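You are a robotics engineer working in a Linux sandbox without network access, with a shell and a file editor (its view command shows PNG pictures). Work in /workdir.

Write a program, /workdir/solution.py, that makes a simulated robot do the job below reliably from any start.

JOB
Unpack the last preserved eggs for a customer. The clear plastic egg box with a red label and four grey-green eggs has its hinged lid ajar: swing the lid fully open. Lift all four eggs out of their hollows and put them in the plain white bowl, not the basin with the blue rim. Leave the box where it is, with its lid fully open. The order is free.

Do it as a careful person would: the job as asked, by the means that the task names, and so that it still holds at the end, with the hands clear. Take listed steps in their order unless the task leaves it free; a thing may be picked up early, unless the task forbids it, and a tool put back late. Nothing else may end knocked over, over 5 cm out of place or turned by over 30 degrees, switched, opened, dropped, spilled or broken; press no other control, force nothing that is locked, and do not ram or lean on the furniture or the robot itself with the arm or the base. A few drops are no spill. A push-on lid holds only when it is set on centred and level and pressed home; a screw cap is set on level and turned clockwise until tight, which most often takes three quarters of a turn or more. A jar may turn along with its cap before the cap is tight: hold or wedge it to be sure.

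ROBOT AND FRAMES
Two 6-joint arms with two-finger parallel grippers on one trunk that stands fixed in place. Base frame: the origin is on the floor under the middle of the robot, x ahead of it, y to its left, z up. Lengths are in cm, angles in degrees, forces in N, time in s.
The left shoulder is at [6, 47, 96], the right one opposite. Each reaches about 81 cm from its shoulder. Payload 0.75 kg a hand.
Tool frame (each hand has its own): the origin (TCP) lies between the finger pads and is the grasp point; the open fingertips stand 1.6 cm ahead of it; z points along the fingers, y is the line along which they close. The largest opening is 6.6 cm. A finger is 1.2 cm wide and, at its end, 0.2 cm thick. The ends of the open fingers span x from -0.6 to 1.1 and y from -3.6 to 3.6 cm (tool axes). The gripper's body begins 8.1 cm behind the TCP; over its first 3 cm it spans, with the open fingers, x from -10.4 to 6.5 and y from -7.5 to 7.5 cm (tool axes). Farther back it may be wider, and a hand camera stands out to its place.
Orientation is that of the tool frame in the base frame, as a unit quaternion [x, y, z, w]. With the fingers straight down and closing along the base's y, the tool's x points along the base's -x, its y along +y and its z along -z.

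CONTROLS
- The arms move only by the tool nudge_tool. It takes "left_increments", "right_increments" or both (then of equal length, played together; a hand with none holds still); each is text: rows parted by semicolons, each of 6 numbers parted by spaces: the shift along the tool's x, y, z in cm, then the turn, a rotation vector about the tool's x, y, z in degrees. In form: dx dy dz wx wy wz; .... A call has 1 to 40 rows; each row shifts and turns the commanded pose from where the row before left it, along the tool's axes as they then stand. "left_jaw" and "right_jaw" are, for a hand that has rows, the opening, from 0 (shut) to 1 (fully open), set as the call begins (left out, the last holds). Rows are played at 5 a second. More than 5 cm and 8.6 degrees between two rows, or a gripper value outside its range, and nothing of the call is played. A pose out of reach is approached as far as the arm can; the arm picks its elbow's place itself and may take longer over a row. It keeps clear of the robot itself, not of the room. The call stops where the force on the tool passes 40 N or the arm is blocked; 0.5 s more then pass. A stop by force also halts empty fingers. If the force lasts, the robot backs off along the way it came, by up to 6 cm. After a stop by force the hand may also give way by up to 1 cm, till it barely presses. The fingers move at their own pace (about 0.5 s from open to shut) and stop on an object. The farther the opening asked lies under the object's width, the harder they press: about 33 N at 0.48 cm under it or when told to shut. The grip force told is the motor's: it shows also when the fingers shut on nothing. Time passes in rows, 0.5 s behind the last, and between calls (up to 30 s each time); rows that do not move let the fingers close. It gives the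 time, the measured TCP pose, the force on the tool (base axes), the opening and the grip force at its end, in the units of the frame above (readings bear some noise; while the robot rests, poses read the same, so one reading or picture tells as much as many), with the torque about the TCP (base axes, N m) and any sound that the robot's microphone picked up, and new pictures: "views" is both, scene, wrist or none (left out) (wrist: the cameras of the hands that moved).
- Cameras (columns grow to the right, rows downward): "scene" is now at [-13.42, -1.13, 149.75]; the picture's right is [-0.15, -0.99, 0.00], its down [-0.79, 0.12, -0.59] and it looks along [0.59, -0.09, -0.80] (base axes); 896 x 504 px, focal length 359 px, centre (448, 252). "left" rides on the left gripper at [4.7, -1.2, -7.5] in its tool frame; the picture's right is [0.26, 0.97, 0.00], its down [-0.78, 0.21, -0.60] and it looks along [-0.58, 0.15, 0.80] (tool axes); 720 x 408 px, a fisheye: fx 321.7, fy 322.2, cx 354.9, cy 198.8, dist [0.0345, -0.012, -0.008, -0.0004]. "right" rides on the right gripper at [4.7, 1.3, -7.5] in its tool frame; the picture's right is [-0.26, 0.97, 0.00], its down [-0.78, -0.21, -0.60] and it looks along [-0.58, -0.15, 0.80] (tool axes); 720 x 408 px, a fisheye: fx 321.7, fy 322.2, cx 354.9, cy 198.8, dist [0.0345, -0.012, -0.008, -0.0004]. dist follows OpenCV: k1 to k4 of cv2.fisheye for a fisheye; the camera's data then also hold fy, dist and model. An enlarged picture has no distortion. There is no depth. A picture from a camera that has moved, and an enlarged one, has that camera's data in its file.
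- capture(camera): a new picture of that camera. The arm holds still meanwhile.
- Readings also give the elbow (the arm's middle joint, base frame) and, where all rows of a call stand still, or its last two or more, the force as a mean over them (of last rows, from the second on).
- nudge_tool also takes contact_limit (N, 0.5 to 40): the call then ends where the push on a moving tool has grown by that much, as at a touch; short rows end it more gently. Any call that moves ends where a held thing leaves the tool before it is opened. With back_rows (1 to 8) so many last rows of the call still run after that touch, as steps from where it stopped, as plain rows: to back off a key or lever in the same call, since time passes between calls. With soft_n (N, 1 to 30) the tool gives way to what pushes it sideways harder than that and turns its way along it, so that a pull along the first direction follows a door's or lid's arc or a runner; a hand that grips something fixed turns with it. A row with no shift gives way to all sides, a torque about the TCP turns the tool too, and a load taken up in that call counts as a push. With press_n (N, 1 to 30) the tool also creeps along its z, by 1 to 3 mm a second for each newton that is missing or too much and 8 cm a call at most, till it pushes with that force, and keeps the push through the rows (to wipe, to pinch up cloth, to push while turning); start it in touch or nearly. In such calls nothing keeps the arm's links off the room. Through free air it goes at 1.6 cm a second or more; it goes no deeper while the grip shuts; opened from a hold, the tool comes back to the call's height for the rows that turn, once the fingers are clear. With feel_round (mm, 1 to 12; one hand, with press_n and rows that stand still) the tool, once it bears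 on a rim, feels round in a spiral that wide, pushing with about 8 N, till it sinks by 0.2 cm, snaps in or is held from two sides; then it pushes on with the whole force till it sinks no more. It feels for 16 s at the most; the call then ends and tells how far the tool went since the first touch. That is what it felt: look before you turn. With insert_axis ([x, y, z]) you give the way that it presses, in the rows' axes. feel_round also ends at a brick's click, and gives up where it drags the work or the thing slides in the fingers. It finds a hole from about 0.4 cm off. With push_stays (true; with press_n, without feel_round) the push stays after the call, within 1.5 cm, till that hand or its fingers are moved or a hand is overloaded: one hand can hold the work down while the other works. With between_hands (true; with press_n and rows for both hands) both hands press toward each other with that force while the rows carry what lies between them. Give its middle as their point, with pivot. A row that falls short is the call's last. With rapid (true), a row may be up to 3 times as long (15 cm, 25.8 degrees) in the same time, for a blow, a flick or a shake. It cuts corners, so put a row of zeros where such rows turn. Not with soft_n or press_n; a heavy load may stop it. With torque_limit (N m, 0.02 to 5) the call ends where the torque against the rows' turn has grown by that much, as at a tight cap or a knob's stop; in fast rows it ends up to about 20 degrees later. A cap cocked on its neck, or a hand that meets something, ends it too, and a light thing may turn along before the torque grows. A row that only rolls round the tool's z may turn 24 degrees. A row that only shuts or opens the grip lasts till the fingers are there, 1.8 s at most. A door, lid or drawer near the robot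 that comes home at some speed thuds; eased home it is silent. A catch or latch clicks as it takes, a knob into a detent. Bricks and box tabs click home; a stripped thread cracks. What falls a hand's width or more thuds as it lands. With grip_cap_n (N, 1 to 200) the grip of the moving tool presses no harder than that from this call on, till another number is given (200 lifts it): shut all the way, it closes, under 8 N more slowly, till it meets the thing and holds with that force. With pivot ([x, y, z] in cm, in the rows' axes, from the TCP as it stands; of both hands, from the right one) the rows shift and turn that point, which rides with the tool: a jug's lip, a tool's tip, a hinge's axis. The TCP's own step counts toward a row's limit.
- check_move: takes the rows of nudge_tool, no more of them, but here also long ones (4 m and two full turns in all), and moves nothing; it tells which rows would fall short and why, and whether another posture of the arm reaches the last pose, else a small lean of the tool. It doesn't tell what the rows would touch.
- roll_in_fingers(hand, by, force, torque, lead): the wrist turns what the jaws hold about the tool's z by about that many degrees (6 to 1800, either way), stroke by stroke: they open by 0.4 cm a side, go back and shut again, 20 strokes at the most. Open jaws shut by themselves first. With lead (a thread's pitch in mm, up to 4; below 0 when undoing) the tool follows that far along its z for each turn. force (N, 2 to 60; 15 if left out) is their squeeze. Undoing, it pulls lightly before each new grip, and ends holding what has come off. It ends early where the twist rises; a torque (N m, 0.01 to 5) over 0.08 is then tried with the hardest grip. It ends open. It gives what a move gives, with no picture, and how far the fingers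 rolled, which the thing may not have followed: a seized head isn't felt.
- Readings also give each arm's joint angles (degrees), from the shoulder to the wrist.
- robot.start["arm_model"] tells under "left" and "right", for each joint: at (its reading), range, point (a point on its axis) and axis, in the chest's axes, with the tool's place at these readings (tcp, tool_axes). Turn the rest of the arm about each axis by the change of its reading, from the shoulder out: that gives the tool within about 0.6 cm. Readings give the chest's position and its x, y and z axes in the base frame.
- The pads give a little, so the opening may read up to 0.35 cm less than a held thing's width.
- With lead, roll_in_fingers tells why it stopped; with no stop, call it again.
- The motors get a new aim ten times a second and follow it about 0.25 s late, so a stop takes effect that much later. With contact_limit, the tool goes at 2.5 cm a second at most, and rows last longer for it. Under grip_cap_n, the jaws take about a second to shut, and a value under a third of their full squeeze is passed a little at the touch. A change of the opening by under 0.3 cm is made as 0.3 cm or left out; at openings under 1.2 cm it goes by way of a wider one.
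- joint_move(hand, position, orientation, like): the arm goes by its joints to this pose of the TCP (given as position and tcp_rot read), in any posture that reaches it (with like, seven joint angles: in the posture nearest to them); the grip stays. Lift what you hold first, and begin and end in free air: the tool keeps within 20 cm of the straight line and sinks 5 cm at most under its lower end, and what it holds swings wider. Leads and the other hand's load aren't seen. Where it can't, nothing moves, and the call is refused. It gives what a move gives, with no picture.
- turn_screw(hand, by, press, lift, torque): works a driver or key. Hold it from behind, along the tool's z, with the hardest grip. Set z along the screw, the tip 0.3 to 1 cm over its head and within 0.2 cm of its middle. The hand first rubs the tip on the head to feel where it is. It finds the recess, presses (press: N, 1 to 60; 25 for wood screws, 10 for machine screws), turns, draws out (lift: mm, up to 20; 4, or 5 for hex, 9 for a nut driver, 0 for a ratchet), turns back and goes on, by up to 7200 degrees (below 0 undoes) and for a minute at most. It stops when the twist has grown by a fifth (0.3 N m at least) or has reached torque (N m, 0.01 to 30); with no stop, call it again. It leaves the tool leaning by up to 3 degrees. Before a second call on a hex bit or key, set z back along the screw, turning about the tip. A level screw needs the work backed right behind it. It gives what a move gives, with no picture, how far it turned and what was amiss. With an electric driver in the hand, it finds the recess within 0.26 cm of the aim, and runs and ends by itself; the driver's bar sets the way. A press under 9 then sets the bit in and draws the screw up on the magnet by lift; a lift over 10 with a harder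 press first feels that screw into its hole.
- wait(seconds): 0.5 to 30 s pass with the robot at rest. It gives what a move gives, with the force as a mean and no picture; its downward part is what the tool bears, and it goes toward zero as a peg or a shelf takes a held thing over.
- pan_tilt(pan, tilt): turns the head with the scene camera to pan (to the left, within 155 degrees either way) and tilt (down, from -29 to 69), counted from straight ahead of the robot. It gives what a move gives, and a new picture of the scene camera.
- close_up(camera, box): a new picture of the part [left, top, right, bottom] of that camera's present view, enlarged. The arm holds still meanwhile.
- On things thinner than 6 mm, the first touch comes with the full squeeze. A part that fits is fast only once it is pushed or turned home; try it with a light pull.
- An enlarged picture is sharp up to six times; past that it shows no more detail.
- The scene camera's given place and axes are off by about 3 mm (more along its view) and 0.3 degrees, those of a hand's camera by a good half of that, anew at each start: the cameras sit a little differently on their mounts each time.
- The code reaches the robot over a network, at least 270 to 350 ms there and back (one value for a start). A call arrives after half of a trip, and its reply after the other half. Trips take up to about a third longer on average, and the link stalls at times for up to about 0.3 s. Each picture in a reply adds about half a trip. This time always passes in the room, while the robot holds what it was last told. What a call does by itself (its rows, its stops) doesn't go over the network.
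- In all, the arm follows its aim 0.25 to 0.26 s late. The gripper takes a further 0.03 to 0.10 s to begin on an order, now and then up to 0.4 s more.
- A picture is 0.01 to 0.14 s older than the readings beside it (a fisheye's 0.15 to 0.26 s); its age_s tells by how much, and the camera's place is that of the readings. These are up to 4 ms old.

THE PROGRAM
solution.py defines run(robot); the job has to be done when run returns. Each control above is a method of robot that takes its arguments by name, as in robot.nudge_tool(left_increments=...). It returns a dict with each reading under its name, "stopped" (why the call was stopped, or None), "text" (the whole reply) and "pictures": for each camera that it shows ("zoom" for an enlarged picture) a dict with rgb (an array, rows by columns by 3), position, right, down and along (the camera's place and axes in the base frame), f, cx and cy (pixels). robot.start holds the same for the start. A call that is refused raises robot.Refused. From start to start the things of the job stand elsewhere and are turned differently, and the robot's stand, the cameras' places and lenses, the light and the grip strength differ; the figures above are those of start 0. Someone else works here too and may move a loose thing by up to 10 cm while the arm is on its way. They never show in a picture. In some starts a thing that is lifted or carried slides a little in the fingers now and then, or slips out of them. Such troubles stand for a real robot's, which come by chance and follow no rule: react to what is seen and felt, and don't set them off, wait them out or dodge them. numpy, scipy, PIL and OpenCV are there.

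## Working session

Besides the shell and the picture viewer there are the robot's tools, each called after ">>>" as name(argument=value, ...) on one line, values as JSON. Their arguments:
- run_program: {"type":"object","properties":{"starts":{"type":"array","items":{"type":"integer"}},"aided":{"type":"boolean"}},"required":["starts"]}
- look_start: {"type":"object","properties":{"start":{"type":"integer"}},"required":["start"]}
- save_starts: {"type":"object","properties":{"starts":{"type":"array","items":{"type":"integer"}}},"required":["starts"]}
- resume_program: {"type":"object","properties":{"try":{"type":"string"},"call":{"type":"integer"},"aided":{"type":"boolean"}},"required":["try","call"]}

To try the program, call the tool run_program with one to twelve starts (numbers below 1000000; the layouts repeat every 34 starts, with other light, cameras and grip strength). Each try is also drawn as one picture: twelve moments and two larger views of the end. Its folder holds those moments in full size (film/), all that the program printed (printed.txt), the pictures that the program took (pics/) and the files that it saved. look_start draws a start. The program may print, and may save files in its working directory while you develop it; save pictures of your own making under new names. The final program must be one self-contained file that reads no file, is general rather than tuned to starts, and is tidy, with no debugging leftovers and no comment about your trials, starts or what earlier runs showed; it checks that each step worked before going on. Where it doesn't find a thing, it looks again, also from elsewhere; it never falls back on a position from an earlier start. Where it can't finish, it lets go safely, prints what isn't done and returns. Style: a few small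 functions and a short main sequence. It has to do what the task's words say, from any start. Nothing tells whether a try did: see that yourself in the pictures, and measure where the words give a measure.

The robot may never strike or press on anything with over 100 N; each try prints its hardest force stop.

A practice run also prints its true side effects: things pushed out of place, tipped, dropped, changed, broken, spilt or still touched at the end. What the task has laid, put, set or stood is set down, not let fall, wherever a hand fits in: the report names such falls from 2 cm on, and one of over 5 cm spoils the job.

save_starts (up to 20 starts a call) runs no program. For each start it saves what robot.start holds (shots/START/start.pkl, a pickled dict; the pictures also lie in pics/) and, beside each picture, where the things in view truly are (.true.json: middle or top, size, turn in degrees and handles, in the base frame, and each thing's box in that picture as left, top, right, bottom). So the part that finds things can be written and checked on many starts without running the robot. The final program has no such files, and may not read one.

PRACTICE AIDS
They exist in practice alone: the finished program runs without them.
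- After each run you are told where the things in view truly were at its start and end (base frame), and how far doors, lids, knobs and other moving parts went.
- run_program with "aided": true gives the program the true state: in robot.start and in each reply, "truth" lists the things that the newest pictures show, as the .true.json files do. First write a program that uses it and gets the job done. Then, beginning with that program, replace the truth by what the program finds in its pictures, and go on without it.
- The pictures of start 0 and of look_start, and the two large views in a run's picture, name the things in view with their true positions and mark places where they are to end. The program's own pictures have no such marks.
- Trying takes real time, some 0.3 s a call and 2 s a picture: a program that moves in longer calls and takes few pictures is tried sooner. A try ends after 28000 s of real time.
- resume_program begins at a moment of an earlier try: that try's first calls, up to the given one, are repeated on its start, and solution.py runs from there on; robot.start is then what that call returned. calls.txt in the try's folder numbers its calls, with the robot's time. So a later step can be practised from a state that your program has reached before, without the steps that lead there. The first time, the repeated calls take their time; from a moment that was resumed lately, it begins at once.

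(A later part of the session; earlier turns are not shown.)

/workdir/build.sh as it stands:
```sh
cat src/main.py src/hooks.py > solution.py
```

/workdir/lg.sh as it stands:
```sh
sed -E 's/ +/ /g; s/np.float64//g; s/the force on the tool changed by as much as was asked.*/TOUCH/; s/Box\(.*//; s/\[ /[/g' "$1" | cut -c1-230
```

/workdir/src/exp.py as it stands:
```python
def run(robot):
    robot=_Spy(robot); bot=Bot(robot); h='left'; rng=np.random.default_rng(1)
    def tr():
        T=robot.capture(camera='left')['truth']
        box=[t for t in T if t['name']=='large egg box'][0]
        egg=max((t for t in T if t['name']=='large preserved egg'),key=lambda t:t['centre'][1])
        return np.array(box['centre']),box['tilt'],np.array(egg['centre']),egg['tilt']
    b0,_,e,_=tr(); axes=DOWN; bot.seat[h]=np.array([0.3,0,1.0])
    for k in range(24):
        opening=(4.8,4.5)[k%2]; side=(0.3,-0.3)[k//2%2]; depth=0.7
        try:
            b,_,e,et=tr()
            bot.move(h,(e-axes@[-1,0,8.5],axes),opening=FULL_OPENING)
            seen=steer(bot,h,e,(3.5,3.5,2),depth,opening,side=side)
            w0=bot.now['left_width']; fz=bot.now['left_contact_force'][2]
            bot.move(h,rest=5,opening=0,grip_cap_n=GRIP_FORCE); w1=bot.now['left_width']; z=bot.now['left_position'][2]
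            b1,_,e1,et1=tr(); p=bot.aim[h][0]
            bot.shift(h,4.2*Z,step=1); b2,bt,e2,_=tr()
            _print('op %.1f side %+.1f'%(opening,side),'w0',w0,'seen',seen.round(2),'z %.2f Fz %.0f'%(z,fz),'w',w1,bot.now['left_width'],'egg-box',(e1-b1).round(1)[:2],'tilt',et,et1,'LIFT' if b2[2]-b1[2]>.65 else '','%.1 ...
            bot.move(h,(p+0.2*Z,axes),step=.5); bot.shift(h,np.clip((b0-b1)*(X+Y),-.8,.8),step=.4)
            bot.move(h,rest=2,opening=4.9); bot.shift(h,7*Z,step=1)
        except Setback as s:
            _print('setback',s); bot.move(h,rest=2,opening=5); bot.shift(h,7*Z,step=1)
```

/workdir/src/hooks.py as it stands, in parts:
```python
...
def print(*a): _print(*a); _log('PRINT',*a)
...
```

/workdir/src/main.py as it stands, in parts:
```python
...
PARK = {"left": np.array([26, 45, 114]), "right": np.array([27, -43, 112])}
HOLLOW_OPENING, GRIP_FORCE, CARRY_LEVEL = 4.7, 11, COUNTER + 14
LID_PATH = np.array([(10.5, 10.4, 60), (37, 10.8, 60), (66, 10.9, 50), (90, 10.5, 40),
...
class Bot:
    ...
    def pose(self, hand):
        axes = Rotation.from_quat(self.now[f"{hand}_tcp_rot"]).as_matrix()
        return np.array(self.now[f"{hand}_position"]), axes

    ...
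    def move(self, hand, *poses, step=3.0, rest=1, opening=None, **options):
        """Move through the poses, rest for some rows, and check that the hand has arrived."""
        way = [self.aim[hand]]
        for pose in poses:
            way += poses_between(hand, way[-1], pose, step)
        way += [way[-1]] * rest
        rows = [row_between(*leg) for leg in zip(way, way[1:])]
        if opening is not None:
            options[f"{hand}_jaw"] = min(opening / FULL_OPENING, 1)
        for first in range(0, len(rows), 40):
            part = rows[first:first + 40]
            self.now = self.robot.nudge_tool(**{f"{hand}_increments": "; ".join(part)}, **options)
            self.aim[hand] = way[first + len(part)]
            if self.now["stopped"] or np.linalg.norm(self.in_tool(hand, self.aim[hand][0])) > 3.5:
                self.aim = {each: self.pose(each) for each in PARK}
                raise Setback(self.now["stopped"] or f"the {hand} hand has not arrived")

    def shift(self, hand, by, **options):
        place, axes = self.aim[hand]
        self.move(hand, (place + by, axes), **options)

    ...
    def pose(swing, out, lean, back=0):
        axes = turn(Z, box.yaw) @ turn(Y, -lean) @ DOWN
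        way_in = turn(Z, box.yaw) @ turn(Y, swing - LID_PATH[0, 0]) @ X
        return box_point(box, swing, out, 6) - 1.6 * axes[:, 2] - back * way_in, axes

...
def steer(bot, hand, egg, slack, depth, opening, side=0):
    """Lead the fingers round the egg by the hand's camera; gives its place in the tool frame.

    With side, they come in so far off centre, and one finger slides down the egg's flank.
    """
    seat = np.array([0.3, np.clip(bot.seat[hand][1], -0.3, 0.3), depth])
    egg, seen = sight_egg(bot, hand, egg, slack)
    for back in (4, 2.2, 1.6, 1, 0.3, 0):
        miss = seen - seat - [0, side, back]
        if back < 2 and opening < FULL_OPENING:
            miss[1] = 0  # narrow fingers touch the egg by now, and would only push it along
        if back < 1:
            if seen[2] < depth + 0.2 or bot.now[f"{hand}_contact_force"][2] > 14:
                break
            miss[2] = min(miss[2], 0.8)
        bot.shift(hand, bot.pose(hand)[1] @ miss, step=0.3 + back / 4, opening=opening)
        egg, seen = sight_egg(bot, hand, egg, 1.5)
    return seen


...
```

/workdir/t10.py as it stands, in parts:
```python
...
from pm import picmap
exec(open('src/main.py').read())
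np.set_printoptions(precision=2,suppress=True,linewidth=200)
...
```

>>> resume_program(try="runs/024_start2057", call=175, aided=true)

```text
start 2057: the program ran to its end; ended at 1004 s after 524 calls; force stops 0; side effects: none; picture: runs/028_start2057/film.png
truly, at the start (base frame, cm): large egg box lid middle [44.8, 16.9, 92.2], turned to 23.6 degrees (shut 0.0, open 170.0); large preserved egg middle [40.6, 16.9, 87.5], turned -91.0 degrees; noodle bowl middle [43.8, -9.5, 89.2], turned 2.0 degrees; large preserved egg middle [40.7, 11.5, 87.5], turned 90.0 degrees; large preserved egg middle [40.7, 6.1, 87.5], turned -90.0 degrees; large preserved egg middle [46.4, 11.5, 87.5], turned 90.0 degrees; large egg box middle [43.5, 16.9, 86.4], turned -90.0 degrees; sweet rice cracker pack middle [43.6, 38.1, 89.2], turned -88.0 degrees; sweet rice cracker pack middle [43.4, 38.3, 86.7], turned -92.0 degrees; white tray middle [46.6, 43.5, 88.7], turned -89.0 degrees; sweet rice cracker pack middle [52.4, 38.6, 88.4], turned -86.0 degrees; sweet rice cracker pack middle [53.4, 38.6, 86.2], turned -89.0 degrees; bottle cap middle [66.5, 37.4, 105.3], turned -78.0 degrees; reset key middle [64.6, 7.0, 89.6], slid to -0.0 (shut 0.0, open 0.2)
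truly, at the end (base frame, cm): large egg box lid middle [55.5, 17.0, 86.9], turned to 170.0 degrees (shut 0.0, open 170.0); large preserved egg middle [40.0, 18.2, 87.5], turned -88.0 degrees; noodle bowl middle [43.8, -9.5, 89.2], turned 2.0 degrees; large preserved egg middle [46.7, -11.2, 89.8], turned -26.0 degrees; large preserved egg middle [42.0, -11.8, 89.2], turned -97.0 degrees; large preserved egg middle [44.2, -7.6, 88.2], turned -24.0 degrees; large egg box middle [42.4, 17.9, 86.4], turned -94.0 degrees; sweet rice cracker pack middle [43.6, 38.1, 89.2], turned -88.0 degrees; sweet rice cracker pack middle [43.4, 38.4, 86.7], turned -92.0 degrees; sweet rice cracker pack middle [52.4, 38.6, 88.4], turned -86.0 degrees; one key middle [64.6, 16.4, 89.6], slid to -0.0 (shut 0.0, open 0.2); two key middle [64.6, 14.1, 89.6], slid to -0.0 (shut 0.0, open 0.2); three key middle [64.6, 11.7, 89.6], slid to -0.0 (shut 0.0, open 0.2); sweet rice cracker pack middle [53.4, 38.6, 86.2], turned -89.0 degrees; add key middle [64.6, 9.4, 89.6], slid to -0.0 (shut 0.0, open 0.2); four key middle [66.6, 16.4, 90.4], slid to -0.0 (shut 0.0, open 0.2)
truly, parts that move: large egg box lid turns from 0 (shut) to 170 (open) degrees: 23.6 at the start, 23.6 to 170 on the way, 170 at the end; reset key slides from 0 (shut) to 2 (open) mm: -0 at the start, -0 to -0 on the way, -0 at the end; one key slides from 0 (shut) to 2 (open) mm: -0 at the start, -0 to -0 on the way, -0 at the end; cash drawer slides from 0 (shut) to 330 (open) mm: 0 at the start, 0 to 0 on the way, 0 at the end; two key slides from 0 (shut) to 2 (open) mm: -0 at the start, -0 to -0 on the way, -0 at the end; three key slides from 0 (shut) to 2 (open) mm: -0 at the start, -0 to -0 on the way, -0 at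 the end; four key slides from 0 (shut) to 2 (open) mm: -0 at the start, -0 to -0 on the way, -0 at the end; five key slides from 0 (shut) to 2 (open) mm: -0 at the start, -0 to -0 on the way, -0 at the end
-2.6 -0.4] tilt 41 30  0.4/1.2
op 4.8 side -0.3 w0 4.85 seen [0.32 0.02 1.29] z 88.26 Fz 21 w 4.41 4.41 egg-box [-2.5  0.3] tilt 30 30  0.4/1.5
op 4.5 side -0.3 w0 4.54 seen [0.39 0.15 1.33] z 88.28 Fz 20 w 4.43 4.41 egg-box [-2.5  0.3] tilt 30 30  0.4/1.4
op 4.8 side +0.3 w0 4.86 seen [0.28 0.23 1.28] z 88.27 Fz 23 w 4.43 4.41 egg-box [-2.6  0.1] tilt 30 30  0.4/1.2
op 4.5 side +0.3 w0 4.48 seen [0.37 0.12 1.11] z 88.23 Fz 18 w 4.41 4.41 egg-box [-3.2 -0.6] tilt 53 44  0.4/1.5
op 4.8 side -0.3 w0 4.79 seen [ 0.35 -0.04  0.66] z 87.80 Fz 6 w 4.58 4.58 egg-box [-3.1  0.3] tilt 34 44 LIFT 1.5/2.1
op 4.5 side -0.3 w0 4.5 seen [0.43 0.12 1.17] z 88.32 Fz 20 w 4.43 4.41 egg-box [-3.3  0.5] tilt 44 44  0.3/1.5
op 4.8 side +0.3 w0 4.75 seen [0.38 0.25 1.14] z 88.22 Fz 17 w 4.41 4.41 egg-box [-2.7 -0.2] tilt 44 45  0.4/1.7
op 4.5 side +0.3 w0 4.48 seen [0.42 0.16 1.1 ] z 88.26 Fz 16 w 4.41 4.41 egg-box [-2.8 -0.2] tilt 44 44  0.4/1.7
op 4.8 side -0.3 w0 4.81 seen [0.31 0.01 0.61] z 87.74 Fz 5 w 4.6 4.58 egg-box [-3.2  0.5] tilt 34 44 LIFT 1.5/2.1
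op 4.5 side -0.3 w0 4.5 seen [0.52 0.11 1.31] z 88.31 Fz 16 w 4.43 4.39 egg-box [-2.8  0.5] tilt 34 30  0.4/1.6
op 4.8 side +0.3 w0 4.75 seen [0.25 0.2  1.27] z 88.26 Fz 14 w 4.41 4.41 egg-box [-2.5 -0.2] tilt 30 30  0.4/1.6
setback stopped in row 4 (left hand): the held thing left the tool; the commanded pose is now the measured one
op 4.8 side -0.3 w0 4.81 seen [0.27 0.07 1.39] z 88.32 Fz 17 w 4.41 4.39 egg-box [-2.6  0.4] tilt 0 0  0.3/1.7
op 4.5 side -0.3 w0 4.52 seen [0.43 0.14 1.36] z 88.34 Fz 19 w 4.43 4.39 egg-box [-2.6  0.5] tilt 0 0  0.4/1.6
op 4.8 side +0.3 w0 4.83 seen [0.32 0.13 1.31] z 88.29 Fz 17 w 4.41 4.39 egg-box [-2.5  0.4] tilt 0 0  0.4/1.5
op 4.5 side +0.3 w0 4.48 seen [0.4  0.14 1.26] z 88.24 Fz 16 w 4.41 4.39 egg-box [-2.6 -0.1] tilt 0 0  0.4/1.7
op 4.8 side -0.3 w0 4.81 seen [0.35 0.08 1.35] z 88.32 Fz 17 w 4.39 4.39 egg-box [-2.5  0.5] tilt 0 0  0.2/1.5
op 4.5 side -0.3 w0 4.5 seen [0.33 0.16 1.35] z 88.33 Fz 15 w 4.43 4.39 egg-box [-2.7  0.5] tilt 0 0  0.4/1.7
op 4.8 side +0.3 w0 4.85 seen [0.33 0.29 1.36] z 88.30 Fz 20 w 4.41 4.39 egg-box [-2.5  0.3] tilt 0 0  0.3/1.3
op 4.5 side +0.3 w0 4.48 seen [0.38 0.13 1.2 ] z 88.20 Fz 18 w 4.39 4.39 egg-box [-2.6 -0.2] tilt 0 0  0.4/1.2
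op 4.8 side -0.3 w0 4.79 seen [0.38 0.02 1.36] z 88.32 Fz 15 w 4.41 4.39 egg-box [-2.6  0.5] tilt 0 0  0.4/1.8
op 4.5 side -0.3 w0 4.54 seen [0.4  0.14 1.39] z 88.32 Fz 17 w 4.41 4.39 egg-box [-2.5  0.5] tilt 0 1  0.4/1.8
```

```bash
cd /workdir; for r in runs/027_start2058 runs/028_start2057; do echo == $r; bash lg.sh $r/log.txt | grep -v "^ egg\|TRUTH" | grep -B7 -A2 "held thing" | cut -c1-150; done; head -5 runs/027_start2058/printed.txt; head -3 runs/028_start2057/printed.txt
```

```text
== runs/027_start2058
 in tool [-2.19 0.89 8.39]
 #334 794s l [44.74 20.94 93.38] F [3 -2 6] w 4.61 0.1 
 in tool [0.47 -0.15 6.58]
 #336 798s l [44.81 20.69 90.29] F [8 -8 13] w 4.46 1.7 
 in tool [0.59 -0.18 3.55]
 #338 800s l [44.69 21.03 88.94] F [3 -2 10] w 4.57 6.1 
 in tool [0.74 0.37 2.15]
 #340 803s l [44.31 21.2 88.33] F [-2 0 1] w 4.36 20.3 stopped in row 3 (left hand): the held thing left the tool; the commanded pose is now the 
 #341 804s l [44.3 21.17 88.38] F [-5 3 -1] w 4.97 0.2 
 #342 807s l [44.11 21.27 93.86] F [-2 2 -10] w 4.97 0.1 
--
 in tool [0.48 0.22 6.51]
 #457 960s l [44.94 22.62 89.79] F [5 -2 7] w 4.61 0.9 
 in tool [0.64 0.12 3.05]
 #459 963s l [44.69 22.58 88.98] F [6 -3 10] w 4.57 3.9 
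 in tool [0.56 0.36 2.1 ]
 #461 964s l [44.59 22.52 88.66] F [8 -6 8] w 4.57 3.9 
 in tool [0.56 0.38 1.82]
 #463 967s l [44.43 22.52 88.39] F [-7 4 -2] w 4.36 20.0 stopped in row 4 (left hand): the held thing left the tool; the commanded pose is now the 
 #464 968s l [44.42 22.5 88.42] F [-7 4 -1] w 5.04 0.1 
 #465 971s l [44.06 22.72 93.75] F [0 0 -10] w 5.04 0.1 
--
 in tool [0.29 -0.29 6.79]
 #492 1006s l [44.48 23.81 89.58] F [2 -3 6] w 4.61 0.5 
 in tool [0.58 0.22 2.8 ]
 #494 1008s l [44.24 23.86 89.05] F [4 -3 8] w 4.64 0.1 
 in tool [0.54 0.36 2.22]
 #496 1010s l [44.11 23.83 88.5 ] F [4 -3 8] w 4.5 1.5 
 in tool [0.6 0.3 1.53]
 #498 1012s l [44.07 23.81 88.34] F [-7 4 -2] w 4.54 1.3 stopped in row 1 (left hand): the held thing left the tool; the commanded pose is now the 
 #499 1014s l [44.05 23.79 88.37] F [-5 4 -1] w 5.0 0.0 
 #500 1017s l [43.79 23.92 93.88] F [0 1 -10] w 5.0 0.2 
== runs/028_start2057
 in tool [-0.02 0.53 6.22]
 #302 715s l [40.3 16.79 90.02] F [1 -3 6] w 4.5 0.1 
 in tool [0.36 0.39 3.11]
 #304 717s l [40.29 16.88 89.38] F [3 -3 8] w 4.52 1.2 
 in tool [0.35 0.17 2.4 ]
 #306 719s l [40.38 16.89 88.91] F [1 -2 9] w 4.6 4.2 
 in tool [0.38 0.17 1.92]
 #308 721s l [40.42 16.87 88.28] F [3 -2 2] w 4.48 0.1 stopped in row 4 (left hand): the held thing left the tool; the commanded pose is now the 
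 #309 722s l [40.42 16.88 88.27] F [5 -4 2] w 4.98 0.0 
 #310 725s l [40.19 17.07 93.89] F [0 0 -9] w 4.98 0.0 
op 4.8 side +0.3 w0 4.97 seen [0.26 0.21 0.69] z 87.48 Fz 7 w 4.43 4.36 egg-box [-2.7  0.5] tilt 0 9 LIFT 1.6/1.6
op 4.5 side +0.3 w0 4.54 seen [0.61 0.32 1.43] z 88.35 Fz 15 w 4.46 4.43 egg-box [-3.1  0.3] tilt 0 1  0.4/1.4
op 4.8 side -0.3 w0 4.72 seen [0.33 0.28 1.49] z 88.31 Fz 16 w 4.57 4.43 egg-box [-2.6  0.4] tilt 0 0  0.0/1.3
op 4.5 side -0.3 w0 4.68 seen [0.49 0.34 1.43] z 88.29 Fz 15 w 4.61 4.5 egg-box [-3.   0.5] tilt 0 30  0.3/1.5
op 4.8 side +0.3 w0 4.82 seen [0.31 0.16 0.64] z 87.44 Fz 6 w 4.46 4.36 egg-box [-2.7  0.5] tilt 30 37 LIFT 1.5/1.8
op 4.8 side +0.3 w0 4.83 seen [0.4  0.28 1.29] z 88.28 Fz 21 w 4.41 4.41 egg-box [-2.8  0.3] tilt 30 30  0.4/1.1
op 4.5 side +0.3 w0 4.48 seen [0.43 0.16 1.29] z 88.20 Fz 19 w 4.41 4.41 egg-box [-2.6 -0.4] tilt 41 30  0.4/1.2
op 4.8 side -0.3 w0 4.85 seen [0.32 0.02 1.29] z 88.26 Fz 21 w 4.41 4.41 egg-box [-2.5  0.3] tilt 30 30  0.4/1.5
```

```bash
cd /workdir; cat > depths.py <<'E'
import sys,re
for d in sys.argv[1:]:
    on=False; out=[]
    for l in open(d+'/log.txt'):
        if l.startswith('pick'): on=True; mv=[]; seq=[]
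        if not on: continue
        m=re.match(r'  #\d+ \S+ (\w) \[(.*?)\] F \[(.*?)\] w (\S+)',l)
        if m: mv.append((m.group(1),int(m.group(3).split()[2]),float(m.group(4))))
        m=re.match(r'      in tool \[(.*?)\]',l)
        if m: seq.append((float(m.group(1).split()[2]),mv[-1]))
        if l.startswith(('hand_over','back_off','lay_in')):
            on=False; z,(h,f,w)=seq[-1]; out.append('%s %.2f>%.2f%s o%.2f'%(h,seq[-2][0],z,'*' if f>10 else ' ',w))
    print(d[-4:],' | '.join(out))
E
python depths.py runs/021_* runs/023_* runs/024_*
```

```text
2040 l 1.26>0.94  o4.60 | l 1.44>1.50* o4.73 | l 1.46>1.41* o4.73 | l 1.29>1.13  o4.67
2041 l 1.27>1.13  o4.69 | l 1.32>1.16  o4.70 | l 1.41>1.24* o4.75 | l 1.36>1.25* o4.79
2042 l 1.44>1.01  o4.68 | l 1.34>1.23* o4.75 | l 1.88>1.20  o4.71 | l 2.12>1.89  o4.65
2043 l 1.75>0.88* o4.72 | l 1.33>0.96  o4.72 | l 1.54>1.04  o4.84 | l 1.42>1.15  o4.80
2044 l 1.55>1.10  o4.71 | l 1.34>1.12* o4.83 | l 1.27>1.08  o4.86 | l 1.49>1.16  o4.79
2045 l 1.40>1.38  o4.73 | l 1.51>1.13  o4.73 | l 1.66>1.40  o4.70 | r 1.48>1.60  o4.68
2046 l 1.33>1.24  o4.65 | l 1.52>1.32* o4.65 | l 1.45>1.39  o4.70 | l 1.82>1.51* o4.64
2047 l 1.31>1.36  o4.67 | l 1.43>1.38* o4.64 | l 1.52>1.32* o4.62 | l 2.26>2.25* o4.67 | l 2.36>2.20* o4.67 | l 2.45>2.28* o4.67 | l 2.40>2.31* o4.67 | l 2.53>2.51* o4.62 | l 2.52>2.42* o4.67
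2048 l 1.20>0.97  o4.68 | l 1.22>1.20* o4.72 | l 1.26>1.14  o4.72 | l 1.30>1.23* o4.72
2049 l 1.27>0.98  o4.66 | l 1.28>1.07  o4.67 | l 1.46>0.92  o4.67 | l 1.28>1.10  o4.71
2050 l 2.17>1.06  o4.69 | l 1.24>1.07  o4.59 | l 1.22>1.15  o4.82 | l 1.23>1.14* o4.59
2051 l 1.39>0.99  o4.68 | l 1.33>1.19  o4.81 | l 1.26>1.18  o4.88 | l 1.49>1.33* o4.65
2052 l 1.99>1.16  o4.70 | l 1.63>1.48* o4.70 | l 1.26>1.11  o4.85 | l 1.42>1.22* o4.77
2053 l 1.97>1.15  o4.70 | l 1.23>1.28* o4.70 | l 1.27>1.00  o4.68 | l 1.35>1.13* o4.70
2054 l 2.03>1.17  o4.68 | l 1.38>1.02  o4.68 | l 1.38>0.91  o4.80 | l 1.21>0.94  o4.89
2055 l 1.29>1.00  o4.65 | l 1.44>1.09  o4.71 | l 1.32>1.14  o4.71 | l 1.72>1.06* o4.84
2056 l 2.14>1.16  o4.69 | l 1.40>1.57* o4.85 | l 1.37>1.04  o4.67 | l 1.35>1.01* o4.81
2057 l 1.26>1.22* o4.69 | l 1.50>1.22  o4.81 | l 1.28>1.21* o4.83 | l 1.24>0.77  o4.86
2058 l 1.41>0.98  o4.75 | l 1.48>1.47* o4.72 | l 1.48>1.48* o4.72 | l 1.52>0.94  o4.75
2059 l 1.20>1.02* o4.69 | l 1.34>0.95  o4.86 | l 1.25>1.05  o4.83 | l 1.34>1.12* o4.83
2060 l 1.37>1.36  o4.70 | r 1.37>0.90  o4.65 | l 1.78>1.08  o4.72 | l 1.41>1.11  o4.72
2061 l 1.26>1.27* o4.67 | l 1.50>1.51  o4.70 | l 1.41>1.22* o4.68 | l 1.38>1.25* o4.71
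2062 l 1.23>1.01  o4.69 | l 1.29>1.16  o4.69 | l 1.32>1.25* o4.69 | l 1.27>1.34* o4.87
2063 l 1.52>1.25  o4.68 | l 1.40>1.01  o4.71 | l 2.07>1.06  o4.71 | l 1.23>0.98  o4.68
2057 l 1.29>1.23* o4.71 | l 1.30>0.95* o4.79 | l 1.26>1.25* o4.83 | l 1.29>0.83  o4.86
2058 l 1.45>1.49  o4.68 | l 1.49>1.47* o4.72 | l 1.37>1.45* o4.72 | l 1.43>1.40* o4.72
2062 l 1.21>1.19* o4.72 | l 1.62>1.35* o4.72 | l 1.39>1.17* o4.69 | l 1.39>1.28* o4.69
2064 l 1.56>1.11  o4.70 | r 2.06>1.12  o4.70 | l 1.23>1.11  o4.70 | l 2.07>1.20  o4.70
2065 l 2.03>1.08  o4.70 | l 1.38>1.36* o4.84 | l 1.26>1.06  o4.66 | l 1.27>1.13* o4.82
2066 l 1.95>1.17  o4.70 | l 1.26>0.96  o4.81 | l 1.33>1.00  o4.81 | l 1.21>1.09  o4.81
2067 l 1.69>0.97  o4.66 | l 1.40>0.79  o4.72 | l 1.23>0.90  o4.70 | l 1.29>0.97  o4.70
2068 l 1.37>1.37* o4.73 | l 1.32>1.26* o4.81 | l 1.28>1.23* o4.67 | l 1.32>0.78  o4.81
2069 l 1.26>0.92  o4.69 | l 1.33>1.14  o4.85 | l 1.23>1.10  o4.59 | l 2.09>1.15  o4.59
2070 l 1.37>1.31* o4.67 | l 1.34>1.32* o4.82 | l 1.27>1.21* o4.82 | l 1.42>1.39* o4.65
2071 l 1.22>1.21  o4.68 | l 2.10>1.17  o4.81 | l 1.24>1.10  o4.82 | l 1.51>1.56* o4.75
2072 l 1.98>1.04  o4.68 | l 1.33>1.06  o4.79 | l 1.26>0.92  o4.59 | l 1.23>1.13  o4.59
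```

```bash
cd /workdir; python - <<'E'
p='src/main.py'; s=open(p).read()
def rep(a,b):
    global s
    assert s.count(a)==1,(s.count(a),a); s=s.replace(a,b)
rep('HOLLOW_OPENING, GRIP_FORCE, CARRY_LEVEL = 4.7,','HOLLOW_OPENING, GRIP_FORCE, CARRY_LEVEL = 4.55,')
rep('''            if seen[2] < depth + 0.2 or''','''            if seen[2] < depth + 0.3 or''')
rep('''        bot.shift(hand, bot.pose(hand)[1] @ miss, step=0.3 + back / 4, opening=opening)
''','''        bot.shift(hand, bot.pose(hand)[1] @ miss, step=0.3 + back / 4,
                  opening=opening if back == 4 else None)
''')
rep('self.aim[hand][0])) > 3.5:','self.aim[hand][0])) > 4.5:')
open(p,'w').write(s)
E
sed -i 's/opening=(4.8,4.5)\[k%2\]; side=(0.3,-0.3)\[k\/\/2%2\]; depth=0.7/opening=HOLLOW_OPENING; side=(0.3,-0.3,0)[k%3]; depth=0.7/; s/range(24)/range(15)/' src/exp.py; grep -n "opening=HOLL" src/exp.py; cat src/main.py src/hooks.py src/exp.py > solution.py
```

```text
10:        opening=HOLLOW_OPENING; side=(0.3,-0.3,0)[k%3]; depth=0.7
```

>>> resume_program(try="runs/024_start2058", call=175, aided=true)

```text
start 2058: the program ran to its end; ended at 736 s after 314 calls; force stops 0; side effects: cracker was pushed out of place; picture: runs/029_start2058/film.png
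truly, at the start (base frame, cm): large egg box lid middle [49.8, 16.9, 92.2], turned to 23.6 degrees (shut 0.0, open 170.0); large preserved egg middle [45.6, 16.9, 87.5], turned -91.0 degrees; noodle bowl middle [45.7, -22.8, 89.2], turned -76.0 degrees; large preserved egg middle [45.7, 11.4, 87.5], turned 90.0 degrees; large preserved egg middle [45.7, 6.0, 87.5], turned -90.0 degrees; large preserved egg middle [51.4, 11.4, 87.5], turned 90.0 degrees; large egg box middle [48.5, 16.9, 86.4], turned -90.0 degrees; sweet rice cracker pack middle [48.6, 38.1, 89.2], turned -88.0 degrees; sweet rice cracker pack middle [48.4, 38.3, 86.7], turned -92.0 degrees; white tray middle [51.6, 43.5, 88.7], turned -89.0 degrees; sweet rice cracker pack middle [57.4, 38.6, 88.4], turned -86.0 degrees; sweet rice cracker pack middle [58.4, 38.6, 86.2], turned -89.0 degrees
truly, at the end (base frame, cm): large egg box lid middle [59.1, 16.9, 86.9], turned to 170.0 degrees (shut 0.0, open 170.0); large preserved egg middle [43.8, 20.0, 87.5], turned 94.0 degrees; noodle bowl middle [45.7, -22.8, 89.2], turned -76.0 degrees; large preserved egg middle [49.2, -23.8, 90.1], turned 38.0 degrees; large preserved egg middle [44.8, -25.5, 89.2], turned -40.0 degrees; large preserved egg middle [46.0, -20.9, 88.2], turned 65.0 degrees; large egg box middle [46.2, 19.5, 86.4], turned -101.0 degrees; sweet rice cracker pack middle [45.2, 39.3, 88.1], turned -92.0 degrees; sweet rice cracker pack middle [46.2, 39.8, 86.2], turned -93.0 degrees; sweet rice cracker pack middle [57.2, 39.3, 88.1], turned -90.0 degrees; sweet rice cracker pack middle [58.2, 39.3, 86.2], turned -93.0 degrees; one key middle [69.7, 16.4, 89.6], slid to -0.0 (shut 0.0, open 0.2); two key middle [69.7, 14.0, 89.6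], slid to -0.0 (shut 0.0, open 0.2); white tray middle [51.7, 44.6, 88.7], turned -93.0 degrees; three key middle [69.7, 11.7, 89.6], slid to -0.0 (shut 0.0, open 0.2); four key middle [71.6, 16.4, 90.4], slid to -0.0 (shut 0.0, open 0.2)
truly, parts that move: large egg box lid turns from 0 (shut) to 170 (open) degrees: 23.6 at the start, 23.6 to 170 on the way, 170 at the end; one key slides from 0 (shut) to 2 (open) mm: -0 at the start, -0 to -0 on the way, -0 at the end; two key slides from 0 (shut) to 2 (open) mm: -0 at the start, -0 to -0 on the way, -0 at the end; three key slides from 0 (shut) to 2 (open) mm: -0 at the start, -0 to -0 on the way, -0 at the end; add key slides from 0 (shut) to 2 (open) mm: -0 at the start, -0 to -0 on the way, -0 at the end; four key slides from 0 (shut) to 2 (open) mm: -0 at the start, -0 to -0 on the way, -0 at the end
op 4.5 side +0.3 w0 4.43 seen [0.4  0.31 2.22] z 88.82 Fz 16 w 4.46 4.46 egg-box [-2.6  0.3] tilt 0 18  0.4/1.4
op 4.5 side -0.3 w0 4.54 seen [0.69 0.34 1.45] z 88.34 Fz 15 w 4.46 4.46 egg-box [-2.9  0.4] tilt 30 30  0.1/1.4
op 4.5 side +0.0 w0 4.54 seen [0.61 0.32 1.41] z 88.33 Fz 14 w 4.46 4.43 egg-box [-2.9  0.4] tilt 30 30  0.2/1.5
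op 4.5 side +0.3 w0 4.57 seen [0.46 0.32 1.47] z 88.32 Fz 19 w 4.46 4.43 egg-box [-2.8  0.4] tilt 30 30  0.4/1.2
op 4.5 side -0.3 w0 4.54 seen [0.54 0.32 1.48] z 88.34 Fz 16 w 4.46 4.46 egg-box [-2.9  0.6] tilt 30 30  0.0/1.1
op 4.5 side +0.0 w0 4.57 seen [0.54 0.34 1.5 ] z 88.36 Fz 20 w 4.46 4.46 egg-box [-3.1  0.7] tilt 30 30  0.0/1.1
op 4.5 side +0.3 w0 4.57 seen [0.35 0.35 1.48] z 88.33 Fz 15 w 4.46 4.46 egg-box [-2.9  0.6] tilt 30 30  0.4/1.5
op 4.5 side -0.3 w0 4.61 seen [0.44 0.34 1.48] z 88.34 Fz 16 w 4.57 4.54 egg-box [-2.7  0.8] tilt 30 39  0.0/1.3
op 4.5 side +0.0 w0 4.64 seen [0.6  0.31 1.42] z 88.35 Fz 17 w 4.57 4.54 egg-box [-3.   0.8] tilt 33 38  0.0/1.3
op 4.5 side +0.3 w0 4.57 seen [0.46 0.34 1.52] z 88.34 Fz 19 w 4.5 4.46 egg-box [-3.   0.8] tilt 33 30  0.0/1.2
op 4.5 side -0.3 w0 4.61 seen [0.51 0.33 1.58] z 88.33 Fz 19 w 4.5 4.46 egg-box [-3.1  0.8] tilt 30 60  0.0/1.4
op 4.5 side +0.0 w0 4.43 seen [0.39 0.37 2.31] z 89.07 Fz 20 w 4.46 4.46 egg-box [-2.7  0.9] tilt 60 70  0.0/1.3
op 4.5 side +0.3 w0 4.39 seen [0.48 0.35 1.57] z 88.32 Fz 17 w 4.43 4.43 egg-box [-2.7  0.7] tilt 65 85  0.0/1.0
op 4.5 side -0.3 w0 4.61 seen [0.51 0.33 1.48] z 88.34 Fz 18 w 4.5 4.46 egg-box [-2.8  0.9] tilt 90 121  0.0/1.3
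op 4.5 side +0.0 w0 4.61 seen [0.41 0.28 1.44] z 88.30 Fz 16 w 4.46 4.43 egg-box [-2.8  0.9] tilt 120 150  0.0/1.5
```

>>> resume_program(try="runs/024_start2057", call=175, aided=true)

```text
start 2057: the program ran to its end; ended at 758 s after 342 calls; force stops 0; side effects: none; picture: runs/030_start2057/film.png
truly, at the start (base frame, cm): large egg box lid middle [44.8, 16.9, 92.2], turned to 23.6 degrees (shut 0.0, open 170.0); large preserved egg middle [40.6, 16.9, 87.5], turned -91.0 degrees; noodle bowl middle [43.8, -9.5, 89.2], turned 2.0 degrees; large preserved egg middle [40.7, 11.5, 87.5], turned 90.0 degrees; large preserved egg middle [40.7, 6.1, 87.5], turned -90.0 degrees; large preserved egg middle [46.4, 11.5, 87.5], turned 90.0 degrees; large egg box middle [43.5, 16.9, 86.4], turned -90.0 degrees; sweet rice cracker pack middle [43.6, 38.1, 89.2], turned -88.0 degrees; sweet rice cracker pack middle [43.4, 38.3, 86.7], turned -92.0 degrees; white tray middle [46.6, 43.5, 88.7], turned -89.0 degrees; sweet rice cracker pack middle [52.4, 38.6, 88.4], turned -86.0 degrees; sweet rice cracker pack middle [53.4, 38.6, 86.2], turned -89.0 degrees; bottle cap middle [66.5, 37.4, 105.3], turned -78.0 degrees; reset key middle [64.6, 7.0, 89.6], slid to -0.0 (shut 0.0, open 0.2)
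truly, at the end (base frame, cm): large egg box lid middle [55.3, 16.9, 86.9], turned to 170.0 degrees (shut 0.0, open 170.0); large preserved egg middle [39.4, 17.5, 87.5], turned -43.0 degrees; noodle bowl middle [43.8, -9.5, 89.2], turned 2.0 degrees; large preserved egg middle [46.7, -11.2, 89.8], turned -26.0 degrees; large preserved egg middle [42.0, -11.8, 89.2], turned -97.0 degrees; large preserved egg middle [44.2, -7.6, 88.2], turned -24.0 degrees; large egg box middle [42.2, 17.4, 86.4], turned -92.0 degrees; sweet rice cracker pack middle [43.6, 38.1, 89.2], turned -88.0 degrees; sweet rice cracker pack middle [43.4, 38.4, 86.7], turned -92.0 degrees; one key middle [64.6, 16.4, 89.6], slid to -0.0 (shut 0.0, open 0.2); sweet rice cracker pack middle [52.4, 38.6, 88.4], turned -86.0 degrees; two key middle [64.6, 14.1, 89.6], slid to -0.0 (shut 0.0, open 0.2); three key middle [64.6, 11.7, 89.6], slid to -0.0 (shut 0.0, open 0.2); sweet rice cracker pack middle [53.4, 38.6, 86.2], turned -89.0 degrees; add key middle [64.6, 9.4, 89.6], slid to -0.0 (shut 0.0, open 0.2); four key middle [66.6, 16.4, 90.4], slid to -0.0 (shut 0.0, open 0.2)
truly, parts that move: large egg box lid turns from 0 (shut) to 170 (open) degrees: 23.6 at the start, 23.6 to 170 on the way, 170 at the end; reset key slides from 0 (shut) to 2 (open) mm: -0 at the start, -0 to -0 on the way, -0 at the end; one key slides from 0 (shut) to 2 (open) mm: -0 at the start, -0 to -0 on the way, -0 at the end; two key slides from 0 (shut) to 2 (open) mm: -0 at the start, -0 to -0 on the way, -0 at the end; three key slides from 0 (shut) to 2 (open) mm: -0 at the start, -0 to -0 on the way, -0 at the end; add key slides from 0 (shut) to 2 (open) mm: -0 at the start, -0 to -0 on the way, -0 at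 the end; four key slides from 0 (shut) to 2 (open) mm: -0 at the start, -0 to -0 on the way, -0 at the end
op 4.5 side +0.3 w0 4.62 seen [0.41 0.13 1.3 ] z 88.29 Fz 20 w 4.41 4.41 egg-box [-2.7  0.3] tilt 30 30  0.4/1.2
op 4.5 side -0.3 w0 4.54 seen [0.25 0.13 0.77] z 87.87 Fz 8 w 4.41 4.41 egg-box [-3.3 -0.2] tilt 56 66  0.4/2.0
op 4.5 side +0.0 w0 4.5 seen [0.29 0.14 0.7 ] z 87.84 Fz 10 w 4.41 4.41 egg-box [-3.  -0.1] tilt 70 66  0.4/2.0
op 4.5 side +0.3 w0 4.48 seen [0.44 0.13 1.11] z 88.26 Fz 18 w 4.43 4.43 egg-box [-3.2 -0.4] tilt 65 65  0.4/1.4
op 4.5 side -0.3 w0 4.64 seen [0.25 0.19 1.17] z 88.27 Fz 20 w 4.43 4.43 egg-box [-3.   0.3] tilt 66 65  0.4/1.5
op 4.5 side +0.0 w0 4.54 seen [0.43 0.16 1.2 ] z 88.32 Fz 20 w 4.45 4.43 egg-box [-2.8  0.4] tilt 66 66  0.4/1.4
op 4.5 side +0.3 w0 4.5 seen [0.39 0.15 1.12] z 88.22 Fz 17 w 4.43 4.43 egg-box [-2.4 -0.3] tilt 66 65  0.4/1.5
op 4.5 side -0.3 w0 4.54 seen [0.43 0.13 1.09] z 88.27 Fz 19 w 4.43 4.43 egg-box [-2.6  0.1] tilt 66 66  0.4/1.6
op 4.5 side +0.0 w0 4.52 seen [0.33 0.15 0.91] z 87.97 Fz 6 w 4.41 4.41 egg-box [-2.4  0. ] tilt 66 66  0.4/2.3
op 4.5 side +0.3 w0 4.65 seen [0.32 0.05 1.14] z 88.24 Fz 10 w 4.43 4.43 egg-box [-2.3 -0.3] tilt 66 65  0.4/1.6
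op 4.5 side -0.3 w0 4.52 seen [0.45 0.16 1.13] z 88.31 Fz 15 w 4.43 4.41 egg-box [-2.4  0.3] tilt 66 65  0.4/1.7
op 4.5 side +0.0 w0 4.73 seen [0.31 0.08 1.1 ] z 88.29 Fz 17 w 4.43 4.43 egg-box [-2.6  0.3] tilt 66 65  0.4/1.5
op 4.5 side +0.3 w0 4.5 seen [0.41 0.14 1.11] z 88.24 Fz 17 w 4.43 4.43 egg-box [-2.6 -0.3] tilt 66 65  0.4/1.4
op 4.5 side -0.3 w0 4.52 seen [0.47 0.13 1.06] z 88.28 Fz 18 w 4.43 4.41 egg-box [-2.8  0.2] tilt 66 65  0.4/1.5
op 4.5 side +0.0 w0 4.46 seen [0.4  0.12 0.86] z 87.98 Fz 8 w 4.41 4.41 egg-box [-2.6  0.1] tilt 66 66  0.4/1.8
```

```bash
cd /workdir; sed -i 's/^HOLLOW_OPENING, GRIP_FORCE, CARRY_LEVEL = 4.55,/HOLLOW_OPENING, GRIP_FORCE, CARRY_LEVEL = 4.62,/' src/main.py; grep -n "^HOLLOW_OPENING" src/main.py; awk 'length>100' src/main.py; cp src/main.py src/main_v5.py; bash build.sh; tail -3 solution.py | cut -c1-80
```

```text
37:HOLLOW_OPENING, GRIP_FORCE, CARRY_LEVEL = 4.62, 11, COUNTER + 14
        while len(_T)%8: _T.append(_T[0]*0)
        for k in range(0,len(_T),64):
            cv2.imwrite('dbg%d.jpg'%(k//64),np.vstack([np.hstack(_T[i:i+8]) for 
```

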